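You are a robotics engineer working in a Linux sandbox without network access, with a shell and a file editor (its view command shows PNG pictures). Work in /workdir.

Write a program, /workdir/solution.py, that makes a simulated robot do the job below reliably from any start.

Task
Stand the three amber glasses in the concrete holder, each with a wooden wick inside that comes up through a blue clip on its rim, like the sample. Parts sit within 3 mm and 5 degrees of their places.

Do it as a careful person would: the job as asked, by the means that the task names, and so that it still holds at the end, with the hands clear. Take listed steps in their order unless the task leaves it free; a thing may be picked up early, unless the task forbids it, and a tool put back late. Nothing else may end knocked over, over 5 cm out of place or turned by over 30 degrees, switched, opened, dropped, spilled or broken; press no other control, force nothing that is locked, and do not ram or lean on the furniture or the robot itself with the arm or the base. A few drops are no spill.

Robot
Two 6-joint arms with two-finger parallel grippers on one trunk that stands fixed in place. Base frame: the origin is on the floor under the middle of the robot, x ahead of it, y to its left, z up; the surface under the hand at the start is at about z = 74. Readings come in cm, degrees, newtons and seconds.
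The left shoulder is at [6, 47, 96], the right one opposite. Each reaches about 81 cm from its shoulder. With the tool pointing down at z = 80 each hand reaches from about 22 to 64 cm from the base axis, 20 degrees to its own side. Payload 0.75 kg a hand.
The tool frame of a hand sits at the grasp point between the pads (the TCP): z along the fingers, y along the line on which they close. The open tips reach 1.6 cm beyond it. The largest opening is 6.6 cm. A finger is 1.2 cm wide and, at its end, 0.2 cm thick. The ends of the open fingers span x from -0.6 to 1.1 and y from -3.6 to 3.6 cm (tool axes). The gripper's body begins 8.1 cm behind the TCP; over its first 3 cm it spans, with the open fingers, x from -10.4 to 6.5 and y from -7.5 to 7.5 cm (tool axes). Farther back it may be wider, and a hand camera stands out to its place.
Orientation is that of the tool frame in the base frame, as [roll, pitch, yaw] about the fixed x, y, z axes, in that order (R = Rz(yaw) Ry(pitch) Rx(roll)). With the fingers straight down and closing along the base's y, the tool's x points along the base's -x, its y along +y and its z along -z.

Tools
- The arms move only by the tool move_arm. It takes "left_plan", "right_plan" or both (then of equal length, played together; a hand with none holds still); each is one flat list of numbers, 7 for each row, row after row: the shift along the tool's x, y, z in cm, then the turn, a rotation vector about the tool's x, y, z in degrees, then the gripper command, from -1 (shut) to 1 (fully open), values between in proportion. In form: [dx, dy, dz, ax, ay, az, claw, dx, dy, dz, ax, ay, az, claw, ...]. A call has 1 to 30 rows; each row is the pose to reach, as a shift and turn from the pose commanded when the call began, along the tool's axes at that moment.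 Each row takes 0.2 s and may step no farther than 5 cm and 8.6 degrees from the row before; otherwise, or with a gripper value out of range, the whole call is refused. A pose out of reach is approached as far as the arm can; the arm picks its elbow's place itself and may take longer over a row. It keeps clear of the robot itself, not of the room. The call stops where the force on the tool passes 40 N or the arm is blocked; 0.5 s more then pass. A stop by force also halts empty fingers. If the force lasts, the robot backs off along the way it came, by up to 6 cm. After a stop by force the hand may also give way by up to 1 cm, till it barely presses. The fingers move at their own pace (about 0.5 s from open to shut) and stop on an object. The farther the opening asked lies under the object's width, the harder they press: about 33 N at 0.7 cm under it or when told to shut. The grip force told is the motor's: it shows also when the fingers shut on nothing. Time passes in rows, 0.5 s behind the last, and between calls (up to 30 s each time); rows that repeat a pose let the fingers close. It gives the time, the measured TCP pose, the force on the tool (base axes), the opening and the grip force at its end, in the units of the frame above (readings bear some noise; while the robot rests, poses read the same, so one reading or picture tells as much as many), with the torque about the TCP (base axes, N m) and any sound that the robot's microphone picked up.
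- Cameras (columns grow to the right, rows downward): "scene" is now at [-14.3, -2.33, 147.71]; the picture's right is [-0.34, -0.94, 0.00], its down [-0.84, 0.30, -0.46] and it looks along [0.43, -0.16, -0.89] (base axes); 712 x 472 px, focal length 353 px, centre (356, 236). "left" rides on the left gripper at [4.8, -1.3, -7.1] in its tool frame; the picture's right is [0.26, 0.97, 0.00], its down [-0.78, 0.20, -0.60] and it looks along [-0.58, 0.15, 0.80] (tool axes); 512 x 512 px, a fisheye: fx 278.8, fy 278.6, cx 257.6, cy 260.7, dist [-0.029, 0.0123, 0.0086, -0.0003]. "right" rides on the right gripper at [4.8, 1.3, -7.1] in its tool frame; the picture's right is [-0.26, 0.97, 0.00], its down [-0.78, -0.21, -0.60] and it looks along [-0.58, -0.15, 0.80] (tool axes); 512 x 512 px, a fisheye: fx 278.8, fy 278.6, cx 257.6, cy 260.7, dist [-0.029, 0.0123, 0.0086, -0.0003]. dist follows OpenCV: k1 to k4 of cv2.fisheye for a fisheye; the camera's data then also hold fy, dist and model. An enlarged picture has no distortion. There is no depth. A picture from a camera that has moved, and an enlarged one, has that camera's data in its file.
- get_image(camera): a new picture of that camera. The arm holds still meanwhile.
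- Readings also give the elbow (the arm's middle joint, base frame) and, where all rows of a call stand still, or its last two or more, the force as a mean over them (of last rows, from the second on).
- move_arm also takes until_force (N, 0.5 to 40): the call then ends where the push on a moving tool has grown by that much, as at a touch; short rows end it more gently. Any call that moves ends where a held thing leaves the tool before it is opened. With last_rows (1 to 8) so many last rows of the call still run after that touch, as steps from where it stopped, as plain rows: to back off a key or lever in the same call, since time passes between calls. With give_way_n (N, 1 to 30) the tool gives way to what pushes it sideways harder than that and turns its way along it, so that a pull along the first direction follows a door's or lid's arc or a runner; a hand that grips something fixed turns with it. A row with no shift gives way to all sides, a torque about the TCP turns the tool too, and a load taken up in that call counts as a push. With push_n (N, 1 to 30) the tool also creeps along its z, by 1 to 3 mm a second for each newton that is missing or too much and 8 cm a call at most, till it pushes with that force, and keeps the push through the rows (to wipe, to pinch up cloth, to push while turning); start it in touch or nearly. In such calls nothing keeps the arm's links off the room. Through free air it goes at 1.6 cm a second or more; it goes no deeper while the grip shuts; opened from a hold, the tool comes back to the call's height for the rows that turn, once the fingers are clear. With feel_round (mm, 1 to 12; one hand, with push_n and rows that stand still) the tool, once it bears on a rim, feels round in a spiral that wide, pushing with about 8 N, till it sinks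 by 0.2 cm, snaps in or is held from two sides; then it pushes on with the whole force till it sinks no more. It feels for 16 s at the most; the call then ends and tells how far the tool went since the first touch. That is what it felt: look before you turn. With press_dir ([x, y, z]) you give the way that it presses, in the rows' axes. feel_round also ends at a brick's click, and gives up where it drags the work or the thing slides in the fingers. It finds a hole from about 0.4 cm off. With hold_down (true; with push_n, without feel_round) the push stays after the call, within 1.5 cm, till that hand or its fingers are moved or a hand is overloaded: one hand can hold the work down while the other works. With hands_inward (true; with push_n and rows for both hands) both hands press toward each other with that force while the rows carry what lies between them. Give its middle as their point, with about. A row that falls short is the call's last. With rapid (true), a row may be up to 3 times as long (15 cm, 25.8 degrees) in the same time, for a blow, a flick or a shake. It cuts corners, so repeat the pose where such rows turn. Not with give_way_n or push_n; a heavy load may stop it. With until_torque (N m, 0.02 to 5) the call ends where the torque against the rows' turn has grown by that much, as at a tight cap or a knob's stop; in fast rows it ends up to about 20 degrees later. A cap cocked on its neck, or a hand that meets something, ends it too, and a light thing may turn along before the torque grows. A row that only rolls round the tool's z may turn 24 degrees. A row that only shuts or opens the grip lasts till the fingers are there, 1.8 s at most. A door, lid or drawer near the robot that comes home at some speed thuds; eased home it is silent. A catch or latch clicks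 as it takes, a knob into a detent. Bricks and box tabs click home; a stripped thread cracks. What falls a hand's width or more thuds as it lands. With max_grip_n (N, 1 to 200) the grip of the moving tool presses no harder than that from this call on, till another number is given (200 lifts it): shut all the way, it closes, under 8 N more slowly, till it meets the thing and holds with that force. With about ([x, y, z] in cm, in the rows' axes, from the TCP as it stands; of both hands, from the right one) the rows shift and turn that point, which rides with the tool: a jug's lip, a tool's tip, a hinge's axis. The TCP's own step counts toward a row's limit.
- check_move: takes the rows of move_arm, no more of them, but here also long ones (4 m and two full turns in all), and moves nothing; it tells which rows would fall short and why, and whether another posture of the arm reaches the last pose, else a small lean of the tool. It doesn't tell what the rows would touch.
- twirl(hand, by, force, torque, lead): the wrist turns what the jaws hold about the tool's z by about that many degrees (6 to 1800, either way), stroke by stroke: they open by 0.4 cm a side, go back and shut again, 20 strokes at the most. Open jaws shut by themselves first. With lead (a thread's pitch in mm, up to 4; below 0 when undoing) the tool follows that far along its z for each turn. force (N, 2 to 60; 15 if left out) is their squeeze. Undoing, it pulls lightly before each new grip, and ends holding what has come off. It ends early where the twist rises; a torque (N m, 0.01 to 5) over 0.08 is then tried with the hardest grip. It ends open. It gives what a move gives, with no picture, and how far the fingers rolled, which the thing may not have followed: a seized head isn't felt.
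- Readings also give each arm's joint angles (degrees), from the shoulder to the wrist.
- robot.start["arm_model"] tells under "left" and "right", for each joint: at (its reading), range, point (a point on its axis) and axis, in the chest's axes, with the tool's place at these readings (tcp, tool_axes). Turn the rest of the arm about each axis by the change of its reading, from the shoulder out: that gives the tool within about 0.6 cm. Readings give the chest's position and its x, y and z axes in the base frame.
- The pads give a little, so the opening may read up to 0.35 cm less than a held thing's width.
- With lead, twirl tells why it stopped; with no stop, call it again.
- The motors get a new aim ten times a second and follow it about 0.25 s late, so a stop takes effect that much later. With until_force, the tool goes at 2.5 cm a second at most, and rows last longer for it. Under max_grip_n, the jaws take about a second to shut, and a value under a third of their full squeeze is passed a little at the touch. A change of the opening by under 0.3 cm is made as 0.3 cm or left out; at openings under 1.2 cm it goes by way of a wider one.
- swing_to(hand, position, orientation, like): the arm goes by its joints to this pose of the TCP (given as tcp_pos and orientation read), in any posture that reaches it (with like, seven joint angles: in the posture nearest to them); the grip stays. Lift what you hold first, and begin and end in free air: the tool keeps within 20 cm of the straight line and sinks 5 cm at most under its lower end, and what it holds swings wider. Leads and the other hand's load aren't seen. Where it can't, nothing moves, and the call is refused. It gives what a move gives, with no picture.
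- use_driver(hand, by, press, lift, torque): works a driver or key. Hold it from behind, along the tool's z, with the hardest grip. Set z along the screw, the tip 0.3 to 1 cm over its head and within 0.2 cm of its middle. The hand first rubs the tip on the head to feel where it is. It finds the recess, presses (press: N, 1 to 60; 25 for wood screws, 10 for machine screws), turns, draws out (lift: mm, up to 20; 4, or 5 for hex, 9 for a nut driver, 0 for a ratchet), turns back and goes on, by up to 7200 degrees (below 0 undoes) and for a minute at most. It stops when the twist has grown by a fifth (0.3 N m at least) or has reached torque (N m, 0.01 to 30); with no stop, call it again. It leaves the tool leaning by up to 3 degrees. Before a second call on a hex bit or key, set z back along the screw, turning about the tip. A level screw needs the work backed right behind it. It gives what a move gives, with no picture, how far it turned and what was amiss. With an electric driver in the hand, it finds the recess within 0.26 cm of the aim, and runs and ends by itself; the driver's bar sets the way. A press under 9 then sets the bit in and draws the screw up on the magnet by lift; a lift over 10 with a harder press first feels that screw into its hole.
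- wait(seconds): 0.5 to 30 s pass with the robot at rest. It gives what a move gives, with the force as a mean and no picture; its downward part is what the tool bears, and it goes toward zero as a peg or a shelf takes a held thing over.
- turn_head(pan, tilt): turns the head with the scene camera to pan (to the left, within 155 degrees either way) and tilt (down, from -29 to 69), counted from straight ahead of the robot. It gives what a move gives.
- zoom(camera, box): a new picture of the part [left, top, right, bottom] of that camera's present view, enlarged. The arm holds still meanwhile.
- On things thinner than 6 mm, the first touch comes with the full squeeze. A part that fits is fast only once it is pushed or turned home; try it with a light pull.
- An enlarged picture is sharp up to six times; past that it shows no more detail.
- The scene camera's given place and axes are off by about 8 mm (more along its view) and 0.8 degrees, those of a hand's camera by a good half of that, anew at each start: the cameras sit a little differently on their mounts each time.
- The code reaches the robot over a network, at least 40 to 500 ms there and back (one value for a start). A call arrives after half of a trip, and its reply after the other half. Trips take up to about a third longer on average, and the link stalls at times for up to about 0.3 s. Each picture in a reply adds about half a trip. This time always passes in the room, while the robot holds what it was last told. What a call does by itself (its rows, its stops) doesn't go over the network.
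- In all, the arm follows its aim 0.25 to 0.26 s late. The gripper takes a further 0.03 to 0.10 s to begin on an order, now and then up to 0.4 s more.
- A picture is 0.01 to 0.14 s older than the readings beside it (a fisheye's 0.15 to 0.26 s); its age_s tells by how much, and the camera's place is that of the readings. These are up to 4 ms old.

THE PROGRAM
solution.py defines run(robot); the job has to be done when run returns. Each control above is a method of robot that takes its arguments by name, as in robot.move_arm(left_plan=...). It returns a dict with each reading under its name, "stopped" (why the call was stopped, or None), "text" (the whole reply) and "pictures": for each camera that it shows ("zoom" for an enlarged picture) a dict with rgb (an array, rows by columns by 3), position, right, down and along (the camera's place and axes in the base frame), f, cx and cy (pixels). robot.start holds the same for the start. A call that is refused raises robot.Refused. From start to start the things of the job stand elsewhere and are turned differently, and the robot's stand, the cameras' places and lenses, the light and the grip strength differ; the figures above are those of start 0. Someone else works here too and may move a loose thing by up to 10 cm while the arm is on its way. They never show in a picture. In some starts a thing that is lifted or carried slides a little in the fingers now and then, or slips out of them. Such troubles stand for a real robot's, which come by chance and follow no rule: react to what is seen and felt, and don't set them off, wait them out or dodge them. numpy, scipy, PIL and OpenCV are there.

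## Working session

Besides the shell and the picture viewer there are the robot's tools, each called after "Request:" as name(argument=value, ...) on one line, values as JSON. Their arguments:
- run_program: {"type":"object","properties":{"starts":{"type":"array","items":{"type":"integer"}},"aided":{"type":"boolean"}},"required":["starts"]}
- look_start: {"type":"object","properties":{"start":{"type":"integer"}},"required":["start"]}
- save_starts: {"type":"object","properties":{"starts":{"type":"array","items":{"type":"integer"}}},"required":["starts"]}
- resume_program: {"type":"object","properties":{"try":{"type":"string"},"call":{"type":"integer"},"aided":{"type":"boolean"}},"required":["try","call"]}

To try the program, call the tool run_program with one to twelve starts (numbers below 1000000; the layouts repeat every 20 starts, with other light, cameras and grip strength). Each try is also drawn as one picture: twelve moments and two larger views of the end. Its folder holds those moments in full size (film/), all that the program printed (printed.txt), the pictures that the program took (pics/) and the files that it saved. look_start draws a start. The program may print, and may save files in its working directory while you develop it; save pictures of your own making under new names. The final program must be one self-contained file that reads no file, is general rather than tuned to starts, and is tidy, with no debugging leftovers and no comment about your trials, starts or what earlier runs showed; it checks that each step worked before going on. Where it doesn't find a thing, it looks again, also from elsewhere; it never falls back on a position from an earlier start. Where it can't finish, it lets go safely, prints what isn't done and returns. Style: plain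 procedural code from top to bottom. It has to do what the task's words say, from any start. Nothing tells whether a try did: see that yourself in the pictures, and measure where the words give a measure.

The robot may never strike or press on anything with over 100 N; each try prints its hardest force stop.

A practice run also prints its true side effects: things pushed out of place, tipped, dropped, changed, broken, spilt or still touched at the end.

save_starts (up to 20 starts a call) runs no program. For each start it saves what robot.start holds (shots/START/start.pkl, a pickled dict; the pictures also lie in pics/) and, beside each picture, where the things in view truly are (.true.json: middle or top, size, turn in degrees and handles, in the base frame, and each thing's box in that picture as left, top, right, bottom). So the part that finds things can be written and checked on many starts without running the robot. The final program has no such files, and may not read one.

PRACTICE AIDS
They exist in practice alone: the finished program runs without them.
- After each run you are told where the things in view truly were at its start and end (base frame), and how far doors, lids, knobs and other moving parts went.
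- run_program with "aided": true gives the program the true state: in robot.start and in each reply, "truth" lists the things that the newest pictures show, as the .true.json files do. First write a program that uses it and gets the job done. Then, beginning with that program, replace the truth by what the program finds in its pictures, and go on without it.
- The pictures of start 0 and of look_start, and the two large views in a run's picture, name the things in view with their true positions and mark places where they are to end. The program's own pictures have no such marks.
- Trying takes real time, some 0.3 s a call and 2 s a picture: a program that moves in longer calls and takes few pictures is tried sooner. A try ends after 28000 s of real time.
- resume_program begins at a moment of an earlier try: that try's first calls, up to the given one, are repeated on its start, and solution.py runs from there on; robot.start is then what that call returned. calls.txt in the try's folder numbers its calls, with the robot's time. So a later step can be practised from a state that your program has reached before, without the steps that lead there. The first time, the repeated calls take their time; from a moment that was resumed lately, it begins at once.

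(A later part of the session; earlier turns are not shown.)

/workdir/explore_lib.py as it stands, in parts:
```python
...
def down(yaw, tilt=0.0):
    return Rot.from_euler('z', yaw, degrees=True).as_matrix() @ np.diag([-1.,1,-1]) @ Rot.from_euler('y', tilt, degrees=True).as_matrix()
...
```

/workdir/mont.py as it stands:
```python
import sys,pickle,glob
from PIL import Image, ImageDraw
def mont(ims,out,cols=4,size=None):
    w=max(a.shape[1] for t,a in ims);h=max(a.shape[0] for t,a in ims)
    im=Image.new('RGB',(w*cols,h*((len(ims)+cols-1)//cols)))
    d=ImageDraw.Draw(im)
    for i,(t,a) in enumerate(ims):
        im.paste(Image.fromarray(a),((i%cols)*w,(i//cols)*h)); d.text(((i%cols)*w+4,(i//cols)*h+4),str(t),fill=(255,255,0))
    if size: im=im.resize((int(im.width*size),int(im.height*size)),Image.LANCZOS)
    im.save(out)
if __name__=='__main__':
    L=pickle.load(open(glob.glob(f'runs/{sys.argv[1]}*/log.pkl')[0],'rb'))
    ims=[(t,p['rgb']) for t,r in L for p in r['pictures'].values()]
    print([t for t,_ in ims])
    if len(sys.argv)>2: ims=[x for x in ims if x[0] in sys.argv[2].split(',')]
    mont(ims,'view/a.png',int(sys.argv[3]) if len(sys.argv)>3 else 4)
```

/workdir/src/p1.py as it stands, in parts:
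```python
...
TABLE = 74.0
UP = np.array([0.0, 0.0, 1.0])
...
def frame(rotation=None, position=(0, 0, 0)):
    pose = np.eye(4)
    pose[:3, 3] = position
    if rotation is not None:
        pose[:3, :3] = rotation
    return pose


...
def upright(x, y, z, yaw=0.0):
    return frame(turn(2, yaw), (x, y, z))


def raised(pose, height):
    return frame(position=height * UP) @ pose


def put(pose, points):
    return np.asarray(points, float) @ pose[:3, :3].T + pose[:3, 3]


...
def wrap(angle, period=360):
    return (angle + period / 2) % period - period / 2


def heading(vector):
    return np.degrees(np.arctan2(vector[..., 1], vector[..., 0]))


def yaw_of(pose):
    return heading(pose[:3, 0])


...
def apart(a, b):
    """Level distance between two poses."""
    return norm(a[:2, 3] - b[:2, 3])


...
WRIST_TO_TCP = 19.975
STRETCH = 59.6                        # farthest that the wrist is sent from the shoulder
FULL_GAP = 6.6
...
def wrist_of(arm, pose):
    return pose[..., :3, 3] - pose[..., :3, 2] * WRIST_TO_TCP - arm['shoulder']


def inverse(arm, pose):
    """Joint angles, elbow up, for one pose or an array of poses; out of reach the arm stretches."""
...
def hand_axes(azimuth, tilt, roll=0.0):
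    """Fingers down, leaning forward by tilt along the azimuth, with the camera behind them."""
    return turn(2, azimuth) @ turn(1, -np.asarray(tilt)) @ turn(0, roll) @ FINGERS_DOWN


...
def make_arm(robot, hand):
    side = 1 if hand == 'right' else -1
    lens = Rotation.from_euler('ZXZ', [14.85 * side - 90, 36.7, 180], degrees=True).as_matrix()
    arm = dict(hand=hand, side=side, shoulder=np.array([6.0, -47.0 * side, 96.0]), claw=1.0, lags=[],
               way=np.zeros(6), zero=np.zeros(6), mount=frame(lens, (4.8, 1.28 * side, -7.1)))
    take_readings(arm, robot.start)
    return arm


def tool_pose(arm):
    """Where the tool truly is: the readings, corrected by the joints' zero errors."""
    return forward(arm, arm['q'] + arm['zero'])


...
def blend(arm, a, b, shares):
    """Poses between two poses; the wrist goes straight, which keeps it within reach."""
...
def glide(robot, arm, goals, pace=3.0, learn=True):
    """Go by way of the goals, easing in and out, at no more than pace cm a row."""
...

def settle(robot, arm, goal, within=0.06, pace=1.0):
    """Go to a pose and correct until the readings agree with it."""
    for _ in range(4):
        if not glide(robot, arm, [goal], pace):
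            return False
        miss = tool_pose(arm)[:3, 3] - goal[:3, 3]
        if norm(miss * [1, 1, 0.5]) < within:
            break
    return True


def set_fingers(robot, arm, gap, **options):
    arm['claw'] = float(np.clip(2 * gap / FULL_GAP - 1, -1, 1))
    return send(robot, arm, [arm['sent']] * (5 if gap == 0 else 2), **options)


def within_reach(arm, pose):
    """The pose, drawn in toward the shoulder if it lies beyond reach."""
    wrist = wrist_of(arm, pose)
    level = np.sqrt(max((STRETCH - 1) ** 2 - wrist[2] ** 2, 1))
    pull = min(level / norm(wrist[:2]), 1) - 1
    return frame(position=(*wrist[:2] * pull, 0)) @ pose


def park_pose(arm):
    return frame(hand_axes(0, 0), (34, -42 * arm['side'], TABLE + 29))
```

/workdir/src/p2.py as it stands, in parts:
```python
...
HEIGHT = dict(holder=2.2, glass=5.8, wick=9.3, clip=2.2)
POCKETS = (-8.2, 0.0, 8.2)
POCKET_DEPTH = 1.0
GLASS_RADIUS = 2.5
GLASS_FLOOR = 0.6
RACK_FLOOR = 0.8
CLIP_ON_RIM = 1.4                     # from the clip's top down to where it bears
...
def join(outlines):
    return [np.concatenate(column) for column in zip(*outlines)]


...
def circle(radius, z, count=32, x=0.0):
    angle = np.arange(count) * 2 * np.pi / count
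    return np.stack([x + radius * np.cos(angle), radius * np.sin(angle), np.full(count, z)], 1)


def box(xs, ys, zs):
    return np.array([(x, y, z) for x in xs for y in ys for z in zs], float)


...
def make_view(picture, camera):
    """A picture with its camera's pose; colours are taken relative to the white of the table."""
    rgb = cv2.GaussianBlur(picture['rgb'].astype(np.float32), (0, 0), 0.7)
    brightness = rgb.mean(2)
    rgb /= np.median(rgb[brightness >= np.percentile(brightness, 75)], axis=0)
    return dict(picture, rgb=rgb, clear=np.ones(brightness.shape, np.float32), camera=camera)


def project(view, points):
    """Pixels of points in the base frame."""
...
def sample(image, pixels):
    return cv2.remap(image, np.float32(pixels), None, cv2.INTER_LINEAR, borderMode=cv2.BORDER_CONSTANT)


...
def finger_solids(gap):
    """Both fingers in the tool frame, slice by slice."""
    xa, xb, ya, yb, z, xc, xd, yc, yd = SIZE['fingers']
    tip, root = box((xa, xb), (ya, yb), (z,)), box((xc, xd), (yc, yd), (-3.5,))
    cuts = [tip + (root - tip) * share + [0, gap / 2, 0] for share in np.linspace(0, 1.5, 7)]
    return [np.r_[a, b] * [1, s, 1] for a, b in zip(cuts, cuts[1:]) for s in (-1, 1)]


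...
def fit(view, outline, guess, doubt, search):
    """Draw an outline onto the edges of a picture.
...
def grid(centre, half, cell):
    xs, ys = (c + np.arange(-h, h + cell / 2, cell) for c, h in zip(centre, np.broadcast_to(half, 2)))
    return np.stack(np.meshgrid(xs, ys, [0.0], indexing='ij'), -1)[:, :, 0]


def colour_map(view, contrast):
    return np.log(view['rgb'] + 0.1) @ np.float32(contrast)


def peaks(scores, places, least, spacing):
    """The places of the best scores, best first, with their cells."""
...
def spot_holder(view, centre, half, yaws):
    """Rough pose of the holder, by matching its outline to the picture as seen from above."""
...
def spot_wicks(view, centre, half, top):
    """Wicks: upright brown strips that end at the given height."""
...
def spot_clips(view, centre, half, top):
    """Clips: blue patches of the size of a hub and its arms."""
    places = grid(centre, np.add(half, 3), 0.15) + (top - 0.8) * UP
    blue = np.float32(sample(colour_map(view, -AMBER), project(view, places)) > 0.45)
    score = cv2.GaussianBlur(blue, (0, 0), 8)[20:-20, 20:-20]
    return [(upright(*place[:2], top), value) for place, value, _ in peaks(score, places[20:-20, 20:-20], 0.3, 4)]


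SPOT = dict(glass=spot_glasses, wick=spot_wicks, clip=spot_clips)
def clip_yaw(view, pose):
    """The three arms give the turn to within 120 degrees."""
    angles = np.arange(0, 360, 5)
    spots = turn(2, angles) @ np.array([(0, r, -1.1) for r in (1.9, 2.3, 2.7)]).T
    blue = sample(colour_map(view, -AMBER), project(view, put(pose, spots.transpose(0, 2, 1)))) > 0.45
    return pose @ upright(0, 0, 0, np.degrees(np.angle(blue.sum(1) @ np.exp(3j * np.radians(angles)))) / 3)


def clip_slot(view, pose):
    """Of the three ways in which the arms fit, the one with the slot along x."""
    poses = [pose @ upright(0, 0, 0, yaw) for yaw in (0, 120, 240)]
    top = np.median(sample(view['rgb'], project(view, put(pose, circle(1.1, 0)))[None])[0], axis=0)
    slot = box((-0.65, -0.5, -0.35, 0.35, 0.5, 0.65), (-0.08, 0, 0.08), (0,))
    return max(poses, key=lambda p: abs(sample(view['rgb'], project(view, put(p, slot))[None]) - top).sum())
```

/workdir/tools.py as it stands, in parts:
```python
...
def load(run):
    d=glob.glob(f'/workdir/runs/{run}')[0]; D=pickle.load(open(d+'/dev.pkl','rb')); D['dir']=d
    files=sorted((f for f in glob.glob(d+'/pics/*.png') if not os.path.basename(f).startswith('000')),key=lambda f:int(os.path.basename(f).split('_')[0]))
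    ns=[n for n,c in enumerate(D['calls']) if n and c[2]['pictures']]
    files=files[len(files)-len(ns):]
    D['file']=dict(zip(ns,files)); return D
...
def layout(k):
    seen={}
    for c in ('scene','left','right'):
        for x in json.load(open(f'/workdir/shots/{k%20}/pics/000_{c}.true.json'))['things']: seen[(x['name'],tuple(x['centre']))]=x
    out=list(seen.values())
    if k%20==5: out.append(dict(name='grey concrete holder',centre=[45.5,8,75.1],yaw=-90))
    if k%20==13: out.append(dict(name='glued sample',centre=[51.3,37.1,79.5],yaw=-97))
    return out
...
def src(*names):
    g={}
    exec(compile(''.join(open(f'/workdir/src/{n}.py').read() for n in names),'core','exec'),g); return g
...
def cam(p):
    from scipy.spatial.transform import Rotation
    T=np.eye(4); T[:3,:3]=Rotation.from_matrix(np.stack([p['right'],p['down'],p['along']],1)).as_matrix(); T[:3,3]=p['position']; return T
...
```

```bash
cd /workdir && python3 - <<'EOF'
from tools import *
S=pickle.load(open('shots/0/start.pkl','rb'))
print(str(S['arm_model']['right'])[:1300])
for k in range(20):
    T=layout(k); H=[x['centre'] for x in T if 'holder' in x['name']][0]
    f=lambda n:' '.join(f"{x['centre'][0]:.0f},{x['centre'][1]:.0f}"+(f"@{x['yaw']:.0f}" if n in('rack',) else '') for x in T if x['name'].endswith(n))
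    print(k,'H',H[:2],'G',f('glass'),'| R',f('rack'),'| C',f('clip'),'| S',f('sample'))
EOF
```

```text
{'at': [41.0, 9.42, 0.0, 87.44, 0.05, 84.44, 40.75], 'range': [[-175.0, 175.0], [-104.0, 70.0], [0.0, 0.0], [2.0, 178.0], [-175.0, 175.0], [-105.0, 126.0], [-175.0, 175.0]], 'point': [[6.0, -47.0, -4.8], [6.0, -47.0, 0.0], [6.0, -47.0, 0.0], [14.14, -39.92, 28.62], [29.13, -26.9, 26.23], [36.62, -20.38, 25.03], [36.43, -20.53, 14.56]], 'axis': [[0.0, 0.0, 1.0], [-0.656, 0.7547, 0.0], [0.0, 0.0, 0.0], [-0.656, 0.7547, 0.0], [0.7493, 0.6513, -0.1195], [-0.6559, 0.7548, 0.0009], [-0.0178, -0.0143, -0.9997]], 'slides': [False, False, False, False, False, False, False], 'tcp': [36.27, -20.67, 5.07], 'tool_axes': [[-0.9998, -0.0033, 0.0171], [-0.0036, 0.9999, -0.0142], [-0.017, -0.0143, -0.9998]]}
0 H [40.5, 3.0] G 46,20 30,-9 31,20 | R 45,-20@-81 | C 31,-22 28,11 38,-36 | S 36,30
1 H [45.5, 13.0] G 42,36 31,17 33,38 | R 47,-8@-86 | C 32,-18 34,-1 47,-26 | S 46,46
2 H [50.5, -2.0] G 52,20 37,10 35,28 | R 53,-27@-96 | C 37,-6 45,-22 46,-32 | S 48,32
3 H [50.5, 13.0] G 52,38 43,35 35,36 | R 45,-12@-88 | C 35,6 37,-23 35,-2 | S 43,48
4 H [50.5, -2.0] G 44,18 35,20 38,-8 | R 45,-29@-85 | C 41,4 36,-20 32,-35 | S 43,33
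5 H [45.5, 8] G 30,38 42,26 29,27 | R  | C 29,19 36,-18 37,0 | S 43,39
6 H [50.5, -2.0] G 52,16 36,11 44,22 | R 56,-24@-102 | C 41,-0 51,-39 42,-22 | S 45,33
7 H [45.5, 3.0] G 41,22 35,5 30,32 | R 42,-18@-103 | C 30,19 35,-4 37,-33 | S 41,38
8 H [45.5, 3.0] G 48,22 33,14 32,22 | R 39,-20@-86 | C 35,7 34,-4 30,-14 | S 34,35
9 H [50.5, -2.0] G 37,13 34,23 37,-11 | R 45,-29@-69 | C 54,23 35,-22 37,-0 | S 49,33
10 H [45.5, 3.0] G 34,37 28,14 34,23 | R 49,-19@-100 | C 36,-8 35,-17 40,-33 | S 45,31
11 H [50.5, 8.0] G 54,27 34,36 42,14 | R 44,-19@-97 | C 37,-3 40,24 40,4 | S 44,41
12 H [55.5, 13.0] G 54,30 44,24 43,44 | R 52,-12@-72 | C 47,3 41,-6 49,-26 | S 54,42
13 H [55.5, 3.0] G 54,27 47,6 38,17 | R 56,-19@-90 | C 43,-25 45,-4 56,-32 | S 51,37
14 H [50.5, 3.0] G 54,22 43,22 32,19 | R 48,-24@-73 | C 40,4 39,-8 37,-31 | S 
15 H [50.5, 3.0] G 50,26 39,17 38,34 | R 47,-20@-104 | C 40,-6 43,-37 38,-16 | S 51,37
16 H [45.5, 3.0] G 44,26 33,12 31,32 | R 47,-23@-98 | C 35,-15 36,-1 37,-25 | S 45,36
17 H [50.5, 8.0] G 49,28 41,24 33,30 | R 48,-14@-56 | C 37,9 40,-27 41,-0 | S 50,42
18 H [50.5, 3.0] G 56,22 37,28 40,-1 | R 47,-19@-76 | C 40,12 38,-14 48,-37 | S 45,38
19 H [45.5, 8.0] G 46,26 33,13 32,36 | R 40,-14@-55 | C 33,27 36,-30 29,-19 | S 45,42
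```

```bash
cd /workdir && python3 - <<'EOF'
s=open('/workdir/src/p1.py').read()
old=s[s.index("def settle("):s.index("def set_fingers")]
s=s.replace(old,'''def home_in(robot, arm, goal, within):
    """Come down onto a pose in two stages, again and again until the readings agree with it."""
    for _ in range(4):
        if not (glide(robot, arm, [raised(goal, 0.8)], 1.0) and glide(robot, arm, [goal], 1.0)):
            return False
        if apart(tool_pose(arm), goal) < within:
            break
        glide(robot, arm, [raised(goal, 1.8)], 1.0)
    else:
        return glide(robot, arm, [goal], 1.0)
    return True


''')
s=s.replace('''claw=1.0, lags=[],
               way''','''claw=1.0, load=None,
               lags=[], way''')
s=s.replace("np.zeros(6), zero=np.zeros(6), mount=frame(lens, (4.8, 1.28 * side, -7.1)))","np.zeros(6), zero=np.zeros(6), mount=frame(lens, (4.8, 1.28 * side, -7.1)))")
open('/workdir/src/p1.py','w').write(s)

s=open('/workdir/src/p2.py').read()
s=s.replace("GLASS_FLOOR = 0.6","GLASS_FLOOR = 0.55")
s+='''

def best_fit(view, outline, guesses, doubt, search):
    return max((fit(view, outline, guess, doubt, search) for guess in guesses), key=lambda found: found[1])


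def refine(view, kind, pose):
    """Exact pose of a thing from its rough place, with the quality of the match."""
    if kind == 'glass':
        return fit(view, glass_outline, pose, (1, 1, 0.4, 3, 3, 0.1), 0.5)
    if kind == 'clip':
        pose, quality = fit(view, clip_outline, clip_yaw(view, pose), (1, 1, 0.4, 4, 4, 20), 0.6)
        return clip_slot(view, pose), quality
    turned = [pose @ upright(0, 0, 0, yaw) for yaw in range(0, 180, 30)]
    return best_fit(view, wick_outline, turned, (0.7, 0.7, 0.25, 0.7, 0.7, 25), 0.4)


def find(view, kind, guess, half, least=0.6):
    """Things of a kind within half cm of the guess and at its height, the clearest first."""
    places = [guess] + [pose for pose, _ in SPOT[kind](view, guess[:2, 3], half, guess[2, 3])]
    found = []
    for pose, quality in sorted((refine(view, kind, place) for place in places), key=lambda entry: -entry[1]):
        if quality > least and abs(pose[2, 3] - guess[2, 3]) < 1.2 and all(apart(pose, p) > 2.5 for p in found):
            found.append(pose)
    return found


def find_holder(view, centre, half, yaws, doubt):
    pose, _ = fit(view, holder_outline, spot_holder(view, centre, half, yaws), doubt, 1.2)
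    return fit(view, holder_outline, pose, doubt, 0.5)
'''
open('/workdir/src/p2.py','w').write(s)
EOF
cat > src/p3.py <<'EOF'


# ---------------------------------------------------------------- planning
# The bench holds the arms, the holder's pose and the things. A thing has a kind, a pose and, once
# it is in its place, the number of its pocket as its seat.

AZIMUTHS = np.arange(-180, 180, 10)
TILTS = np.arange(0, 40, 5)
GRIP_POINT = np.array([0.37, 0.0, 1.1])
GRIP = dict(glass=dict(depth=1.7, width=4.92, wide=6.6, loose=6.0, force=22),
            wick=dict(depth=0.9, width=0.1, wide=2.8, loose=2.2, force=25),
            clip=dict(depth=0.35, width=2.5, wide=4.4, loose=4.0, force=18))
RADIUS = dict(glass=2.5, wick=0.7, clip=3.1)
SEATED_TOP = dict(glass=HEIGHT['glass'] - POCKET_DEPTH,
                  wick=GLASS_FLOOR + HEIGHT['wick'] - POCKET_DEPTH,
                  clip=HEIGHT['glass'] + CLIP_ON_RIM - POCKET_DEPTH)
ABOVE_ALL = TABLE + 15


def seat_pose(bench, seat, kind):
    return raised(upright(*put(bench['holder'], (POCKETS[seat], 0, 0))), SEATED_TOP[kind])


def seated(bench, seat, kind):
    return next((thing for thing in bench['things'] if thing['seat'] == seat and thing['kind'] == kind), None)


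def obstacles(bench, spared=()):
    """Everything on the table as upright cylinders: x, y, top and radius."""
    rows = [(*put(bench['holder'], (x, 0, 0)), 4.6) for x in (-10, -5, 0, 5, 10)] + bench['fixtures']
    return np.array(rows + [(*thing['pose'][:3, 3], RADIUS[thing['kind']]) for thing in bench['things']
                            if not any(thing is other for other in spared)])


def hand_points(gap):
    """Points on those sides of the hand that can meet something."""
    return np.concatenate(finger_solids(gap) + [box((-3, 0, 3), np.linspace(-7.5, 7.5, 9), (-8.1,)),
                                                box((4, 6.8), (-3, -1, 1, 3), (-6.4, -8.7, -11)),
                                                box((-10.4, -8, -5.5), (-2.5, 0, 2.5), (-8.1,))])


def clearance(poses, points, blocks):
    """For each pose, the least distance of its points from the cylinders."""
    points = np.einsum('...ij,nj->...ni', poses[..., :3, :3], points) + poses[..., None, :3, 3]
    least = np.full(points.shape[:-2], np.inf)
    for x, y, top, radius in blocks:
        beside = np.hypot(points[..., 0] - x, points[..., 1] - y) - radius
        least = np.minimum(least, np.maximum(beside, points[..., 2] - top).min(-1))
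    return least


def grip_pose(kind, pose, azimuth, tilt):
    """The tool's pose on a thing; arrays of angles give an array of poses."""
    axes = hand_axes(azimuth, tilt)
    depth = GRIP[kind]['depth'] - 0.4 * np.sin(np.radians(tilt))
    poses = np.tile(np.eye(4), axes.shape[:-2] + (1, 1))
    poses[..., :3, :3] = axes
    poses[..., :3, 3] = pose[:3, 3] - np.multiply.outer(depth, UP) - axes @ GRIP_POINT
    return poses


def grip_costs(bench, kind, pose, spared):
    """How awkward it is to hold a thing at this place, for each arm, tilt and azimuth."""
    poses = grip_pose(kind, pose, AZIMUTHS, TILTS[:, None])
    room = clearance(poses, hand_points(GRIP[kind]['wide']), obstacles(bench, spared))
    costs = []
    for arm in bench['arms']:
        q = inverse(arm, poses)
        stretch = np.maximum(*(norm(wrist_of(arm, raised(poses, lift)), axis=-1) for lift in (0, 7)))
        twist = wrap(AZIMUTHS - arm['side'] * q[..., 0])
        cost = ((TILTS[:, None] / 25) ** 2 + (twist / 90) ** 2 + np.maximum(stretch - 55.5, 0) ** 2 / 5
                + np.maximum(2.2 - room, 0) ** 2 * 1.5)
        possible = ((stretch < STRETCH - 0.8) & (stretch > 24) & (room > 0.4) & (abs(twist) < 115)
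                    & (abs(AZIMUTHS) < 165) & (q[..., 1] < 67) & (q[..., 4] > 20) & (q[..., 4] < 112))
        costs.append(np.where(possible, cost, np.inf))
    return np.array(costs)


def pick_costs(costs, kind, yaw):
    """A wick is taken by its faces, so the hand must stand about in its plane."""
    askew = abs(wrap(AZIMUTHS - yaw, 180))
    return costs + np.where(askew < 22, (askew / 12) ** 2, np.inf) if kind == 'wick' else costs


def best_move(picks, places, turns):
    """The cheapest way from one place to another, the hand turning by one of the given angles."""
    turns = np.asarray(turns)
    ends = np.int32(np.round(wrap(AZIMUTHS[:, None] + turns) / 10 + 18)) % len(AZIMUTHS)
    total = picks[..., None] + places[..., ends]
    arm, tilt, start, way = np.unravel_index(total.argmin(), total.shape)
    return dict(cost=total.min(), arm=arm, tilt=TILTS[tilt], start=AZIMUTHS[start],
                end=wrap(AZIMUTHS[start] + turns[way]))


def final_turns(bench, seat, kind, yaw):
    """A clip's slot must end along its wick; glasses and wicks may end turned anyhow."""
    if kind != 'clip':
        return AZIMUTHS
    return yaw_of(seated(bench, seat, 'wick')['pose']) - yaw + np.array([0, 180])


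def free_spots(bench, thing):
    """A few bare places on the near side of the holder where a thing can be set down."""
    places = grid(bench['holder'][:2, 3] - (13, 0), (6, 22), 2).reshape(-1, 3) + TABLE * UP
    patch = places[:, None] + np.concatenate([circle(radius, 0, 16) for radius in (1, 2.5, 4)])
    colours = sample(bench['scene']['rgb'], project(bench['scene'], patch))
    bare = ((colours.min(2) > 0.5) & (np.ptp(colours, axis=2) < 0.2)).all(1)
    blocks = obstacles(bench, [thing])
    room = (norm(places[:, None, :2] - blocks[:, :2], axis=2) - blocks[:, 3]).min(1)
    merit = np.where(bare & (room > 4), 100 + 2 * np.minimum(room, 7) - abs(places[:, 1]) - 0.3 * places[:, 0], 0)
    return [upright(*place[:2], TABLE + HEIGHT[thing['kind']])
            for place, _, _ in peaks(merit[None], places[None], 0, 5)[:5]]


def plan_move(bench, thing, seat, by_way=True):
    """The next move of a thing toward its seat: straight there, or to a spot for another grip."""
    kind, yaw = thing['kind'], yaw_of(thing['pose'])
    picks = pick_costs(grip_costs(bench, kind, thing['pose'], [thing]), kind, yaw)
    places = grip_costs(bench, kind, seat_pose(bench, seat, kind), [thing, seated(bench, seat, 'wick')])
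    best = dict(best_move(picks, places, final_turns(bench, seat, kind, yaw)), seat=seat, spot=None)
    if by_way and best['cost'] > 8:
        for spot in free_spots(bench, thing):
            there = grip_costs(bench, kind, spot, [thing])
            for angle in AZIMUTHS[::2]:
                first = best_move(picks, there, [angle])
                then = best_move(pick_costs(there, kind, first['end']), places,
                                 final_turns(bench, seat, kind, yaw + angle))
                if first['cost'] + then['cost'] + 5 < best['cost']:
                    best = dict(first, cost=first['cost'] + then['cost'] + 5, seat=None, spot=spot)
    return best


def view_pose(arm, point, height, swing=0, extra=0):
    """A pose from which the hand's camera sees a point from some height above it."""
    for tilt in range(0, 45, 5):
        axes = hand_axes(heading(point - arm['shoulder']) + swing, min(tilt + extra, 40))
        ray = axes @ [-0.4, 0, 0.92]
        pose = frame(axes, point + ray * height / ray[2] - axes @ arm['mount'][:3, 3])
        if norm(wrist_of(arm, pose)) < STRETCH - 1.5:
            break
    return within_reach(arm, raised(pose, max(ABOVE_ALL - pose[2, 3], 0)))


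def travel(robot, bench, arm, goal):
    """Rise, cross over at the lowest clear height and sink to the goal."""
    start, load = tool_pose(arm), arm['load']
    points, lowest = hand_points(arm['gap']), ABOVE_ALL * (apart(start, goal) > 3)
    if load:
        foot = circle(max(RADIUS[load['kind']], 1.1), -HEIGHT[load['kind']], 12)
        points, lowest = np.r_[points, put(arm['hold'], foot)], 0
    blocks = np.r_[obstacles(bench, [load]), [(0, 0, TABLE, 200)]]
    for height in np.arange(max(min(start[2, 3], goal[2, 3]), lowest), TABLE + 30, 0.7):
        ends = [raised(pose, max(height - pose[2, 3], 0)) for pose in (start, goal)]
        ends = [pose if norm(wrist_of(arm, pose)) < STRETCH else within_reach(arm, pose) for pose in ends]
        if clearance(np.array(blend(arm, *ends, np.linspace(0, 1, 30))), points, blocks).min() > 1.6:
            break
    return glide(robot, arm, ends + [goal], 2.5 if load else 4.0)


def park(robot, bench, arm):
    if apart(tool_pose(arm), park_pose(arm)) > 3:
        travel(robot, bench, arm, park_pose(arm))


def call_arm(robot, bench, number):
    """One arm works at a time; the other waits at the side."""
    park(robot, bench, bench['arms'][1 - number])
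    return bench['arms'][number]
EOF
cat > t_plan.py <<'EOF'
from tools import *
import time
g=src('p1','p2','p3'); globals().update(g)
class R: start=pickle.load(open('shots/0/start.pkl','rb'))
for k in range(20):
    T=layout(k); H=[x['centre'] for x in T if 'holder' in x['name']][0]; things=[]
    for x in T:
        kind=x['name'].split()[-1]
        if kind in('glass','wick','clip'):
            P=upright(*x['centre'][:2],x['foot_top_z'][1],x['yaw'])
            things.append(dict(kind=kind,pose=P@upright(0,-.62,0) if kind=='clip' else P,seat=None))
    fix=[(*x['centre'][:2],85.1,3.2) for x in T if 'sample' in x['name']]+[(*t['pose'][:2,3],75.8,3.2) for t in things if t['kind']=='wick']
    scene=dict(rgb=np.ones((2000,2000,3),np.float32),camera=frame(np.diag([1,-1,-1.]),(40,0,200)),f=500,cx=1000,cy=1000)
    bench=dict(arms=[make_arm(R,h) for h in('left','right')],holder=upright(*H[:2],76.2,90),things=things,fixtures=fix,scene=scene); out=[]; t0=time.time()
    for step in range(20):
        open_=[(s,'glass') for s in range(3) if not seated(bench,s,'glass')] or [(s,kd) for s in range(3) for kd in('wick','clip') if not seated(bench,s,kd)][:1]
        if not open_: break
        opts=[]
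        for s,kd in open_:
            c=[(plan_move(bench,t,s),t) for t in things if t['kind']==kd and t['seat'] is None]
            if c: opts.append(min(c,key=lambda e:e[0]['cost']))
        if not opts: out.append('missing'); break
        m,t=max(opts,key=lambda e:e[0]['cost'])
        out.append(f"{t['kind'][0]}{'LR'[m['arm']]}{m['tilt']}:{m['cost']:.0f}{'*' if m['spot'] is not None else ''}")
        if m['cost']==np.inf: break
        yaw=m['end'] if t['kind']=='wick' else yaw_of(t['pose'])+m['end']-m['start']
        t['pose']=(m['spot'] if m['spot'] is not None else seat_pose(bench,m['seat'],t['kind']))@upright(0,0,0,yaw); t['seat']=m['seat']
    print(k,' '.join(out),round(time.time()-t0))
EOF
python3 t_plan.py
```

```text
0 gL5:0 gL0:1 gR0:0 wR5:1 cR5:4 wR20:2 cL5:4 wR35:6 cR35:9 1
1 gL10:0 gL0:0 gL0:0 wR30:4 cL10:5 wL30:4 cR0:9* cL0:4 wR10:6* wL0:0 cR0:9* cL0:4 2
2 gR25:2 gL0:5* gL15:1 gL0:5* gR10:0 wR10:1 cR10:5 wR25:3 cR25:6 wR5:8* wL20:1 cL20:6 2
3 gL15:1 gL5:0 gL0:0 wL35:5 cL20:6 wR0:6* wL10:0 cL5:5 wR0:6* wL5:0 cR0:9* cL0:4 1
4 gR20:2 gL0:5* gL15:1 gL0:5* gR10:0 wR10:1 cR10:5 wR25:3 cR25:7 wR0:7* wL20:1 cL15:5 2
5 gL20:2 gL5:0 gL0:0 wR20:2 cR20:6 wR35:5 cL5:4 wR0:5* wL0:0 cR0:9* cL0:4 1
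6 gR25:3 gL0:5* gL15:1 gL5:6* gR10:0 wR10:1 cR10:5 wR25:3 cR25:6 wR0:7* wL20:1 cR35:10 2
7 gR15:1 gL15:1 gL0:0 wR10:1 cR10:5 wR25:3 cL15:5 wR0:6* wL0:0 cR0:9* cL0:4 1
8 gL25:3 gL10:1 gL0:0 wR10:1 cR10:5 wR25:3 cL15:5 wR0:6* wL0:0 cL25:7 1
9 gR20:2 gR30:4 gL15:1 wR10:1 cR10:5 wR25:3 cR25:7 wR0:8* wL20:1 cL15:8 1
10 gR25:3 gL15:1 gL0:0 wR10:1 cR10:5 wR25:3 cL20:6 wR0:6* wL0:0 cR0:9* cL0:4 1
11 gL25:3 gL10:1 gL0:0 wR25:4 cL30:7 wR15:7* wL15:1 cL15:5 wR15:7* wL5:0 cL10:5 1
12 gL25:3 gL15:1 gL5:1 wR15:11* wL30:3 cL30:7 wR5:10* wL15:2 cL20:7 wR20:11* wL10:1 cR0:9* cL5:4 2
13 gR30:4 gL30:3 gL20:2 wR30:4 cR30:7 wR15:11* wL30:4 cL30:8 wR25:10* wL20:2 cR0:10* cL20:5 2
14 gL35:5 gL20:2 gL10:1 wR20:2 cR20:5 wR35:6 cL25:7 wR0:7* wL10:0 cR0:9* cL10:4 1
15 gL35:5 gL20:2 gL10:1 wR20:2 cR20:5 wR35:5 cR35:9 wR0:6* wL10:0 cR0:10* cL10:4 1
16 gR25:2 gL10:1 gL0:1 wR10:1 cR10:5 wR25:3 cL15:6 wR0:6* wL0:0 cL35:9 1
17 gL25:3 gL15:1 gL0:0 wR25:4 cR25:7 wR0:7* wL15:1 cL15:5 wR0:6* wL5:0 cR0:9* cL5:4 1
18 gL20:2 gR15:1 gL10:0 wR20:2 cR20:6 wR35:5 cL20:6 wR0:7* wL10:0 cL35:9 1
19 gL20:1 gL5:0 gL0:0 wR20:2 cR20:6 wL30:3 cL5:5 wR0:6* wL0:0 cR0:9* cL0:4 1
```

```bash
cd /workdir && sed -i "s/\[thing, seated(bench, seat, 'wick')\])/[thing] + [seated(bench, seat, k) for k in GRIP])/" src/p3.py && cat > t_sample.py <<'EOF'
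from tools import *
globals().update(src('p1','p2'))
for d in sorted(glob.glob('runs/009*')+glob.glob('runs/010*')):
    D=load(os.path.basename(d)); k=int(d.split('start')[1]); p=scene(D); v=make_view(p,cam(p)); T=layout(k); t0=time.time() if 0 else 0
    H,q=find_holder(v,(45,0),(20,30),range(0,180,6),(2,2,.01,.01,.01,5))
    Ht=[x['centre'] for x in T if 'holder' in x['name']][0]; v['camera']=frame(position=np.r_[np.array(Ht[:2])-H[:2,3],0])@v['camera']
    S=[x['centre'][:2] for x in T if 'sample' in x['name']][0]
    out=[]
    for P,s in spot_clips(v,(45,2),(23,55),82.4):
        ring=sample(colour_map(v,AMBER),project(v,put(P,np.array([circle(r,-1.4) for r in (1.8,2.2)]))))
        out.append(f"{s:.2f}/{(ring>.2).mean():.2f}"+(f"S{P[:2,3]-S}" if norm(P[:2,3]-S)<5 else ''))
    print(k,*out)
    C=np.array([x['centre'][:2] for x in T if x['name'].endswith('wick')]); out=[]
    for P,s in spot_wicks(v,(45,2),(23,55),84.1):
        G,q=refine(v,'wick',P); out.append(f"{s:.2f}/{q:.2f}:"+(f"{norm(C-G[:2,3],axis=1).min():.1f}" if norm(C-G[:2,3],axis=1).min()<6 else 'S' if norm(S-G[:2,3])<10 else f'X({G[0,3]-Ht[0]:.0f},{G[1,3]-Ht[1]:.0f})'))
    print('   ',*out)
EOF
python3 t_sample.py
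```

```text
20 0.61/0.00 0.56/0.00 0.56/0.00 0.55/0.59S[ 0.85 -0.05]
    1.00/0.91:0.4 1.00/0.91:0.5 1.00/0.84:0.6 0.97/0.56:X(18,17) 0.90/0.27:X(20,-55) 0.88/0.39:X(20,11) 0.86/0.47:X(18,19) 0.83/0.55:X(17,17) 0.82/0.84:0.5 0.81/0.51:S 0.80/0.28:X(19,-52) 0.76/0.46:X(19,19)
24 0.60/0.00 0.59/0.00 0.58/0.00 0.55/0.59S[ 1.15 -0.3 ]
    1.00/0.88:0.2 1.00/0.90:0.2 1.00/0.90:0.2 0.80/0.88:0.2 0.80/0.91:0.3 0.76/0.41:X(5,60) 0.73/0.34:S 0.70/0.90:0.3 0.69/0.52:S 0.65/0.83:0.4 0.64/0.74:1.0 0.64/0.41:S
25 0.59/0.00 0.58/0.48S[ 1.35 -0.35] 0.58/0.00 0.56/0.00
    1.00/0.88:0.6 1.00/0.90:0.5 1.00/0.89:0.5 0.75/0.89:0.6 0.74/0.41:S 0.72/0.40:S 0.71/0.90:0.6 0.70/0.87:0.6 0.69/0.38:S 0.68/0.87:0.5 0.66/0.40:S 0.64/0.19:X(13,-49)
32 0.61/0.45S[1.1 0.3] 0.60/0.00 0.60/0.00 0.54/0.00
    1.00/0.48:X(-28,-61) 1.00/0.50:X(-28,-54) 1.00/0.89:0.3 1.00/0.90:0.3 1.00/0.91:0.5 0.87/0.46:S 0.80/0.89:0.4 0.80/0.90:0.4 0.79/0.83:0.4 0.79/0.48:X(-28,-61) 0.78/0.48:X(-28,-54) 0.78/0.38:S
33 0.62/0.00 0.59/0.00 0.58/0.00 0.57/0.55S[ 1.45 -0.1 ]
    1.00/0.48:X(-29,-51) 1.00/0.90:0.1 1.00/0.92:0.1 1.00/0.88:0.1 0.80/0.91:0.2 0.80/0.88:0.2 0.80/0.69:1.8 0.78/0.48:X(-29,-50) 0.75/0.91:0.3 0.74/0.39:S 0.72/0.44:X(-28,-52) 0.71/0.41:X(-30,-49)
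39 0.59/0.52S[ 0.9 -0.3] 0.56/0.00 0.56/0.00 0.53/0.00
    1.00/0.91:0.4 1.00/0.89:0.4 1.00/0.62:X(17,17) 0.96/0.91:0.4 0.92/0.49:X(17,19) 0.77/0.21:X(16,-52) 0.76/0.57:X(16,16) 0.72/0.38:S 0.72/0.89:0.5 0.70/0.90:0.5 0.70/0.62:X(17,17) 0.69/0.21:S
24 0.59/0.00 0.59/0.00 0.57/0.00 0.55/0.59S[ 1.15 -0.15]
    1.00/0.91:0.2 1.00/0.90:0.2 1.00/0.88:0.2 0.93/0.47:X(-29,-46) 0.80/0.91:0.3 0.76/0.44:X(5,59) 0.72/0.89:0.3 0.72/0.37:S 0.70/0.90:0.4 0.70/0.37:X(13,16) 0.67/0.42:X(-28,-47) 0.67/0.12:X(-28,-44)
32 0.60/0.45S[1.25 0.3 ] 0.60/0.00 0.59/0.00 0.52/0.00
    1.00/0.48:X(-28,-61) 1.00/0.51:X(-28,-54) 1.00/0.89:0.3 1.00/0.88:0.3 1.00/0.90:0.3 0.84/0.53:S 0.82/0.48:X(-28,-61) 0.80/0.89:0.5 0.80/0.88:0.4 0.79/0.41:S 0.76/0.86:0.4 0.76/0.48:X(-28,-54)
40 0.61/0.00 0.58/0.00 0.57/0.00 0.54/0.56S[ 1.6  -0.05]
    1.00/0.90:0.2 1.00/0.89:0.3 1.00/0.84:0.4 0.95/0.68:X(18,17) 0.93/0.47:X(21,10) 0.88/0.57:X(18,18) 0.88/0.34:X(18,-54) 0.87/0.54:S 0.86/0.54:X(21,8) 0.82/0.51:X(20,19) 0.80/0.47:X(21,10) 0.80/0.39:X(19,10)
53 0.63/0.00 0.60/0.00 0.59/0.00 0.57/0.55S[ 1.  -0.1]
    1.00/0.47:X(-33,-54) 1.00/0.49:X(-29,-51) 1.00/0.88:0.3 1.00/0.89:0.5 1.00/0.90:0.4 0.89/0.51:X(-29,-52) 0.85/0.50:X(-32,-47) 0.80/0.72:2.1 0.80/0.88:0.5 0.80/0.90:0.6 0.80/0.90:0.6 0.79/0.51:X(-32,-54)
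59 0.57/0.00 0.55/0.00 0.55/0.52S[ 1.2  -0.45] 0.54/0.00
    1.00/0.88:0.5 1.00/0.88:0.4 1.00/0.61:X(17,16) 0.99/0.89:0.5 0.90/0.54:X(18,19) 0.83/0.46:X(9,48) 0.77/0.52:X(16,16) 0.75/0.24:X(17,-54) 0.74/0.22:X(17,-52) 0.73/0.24:X(16,-52) 0.72/0.34:X(17,9) 0.71/0.45:S
```

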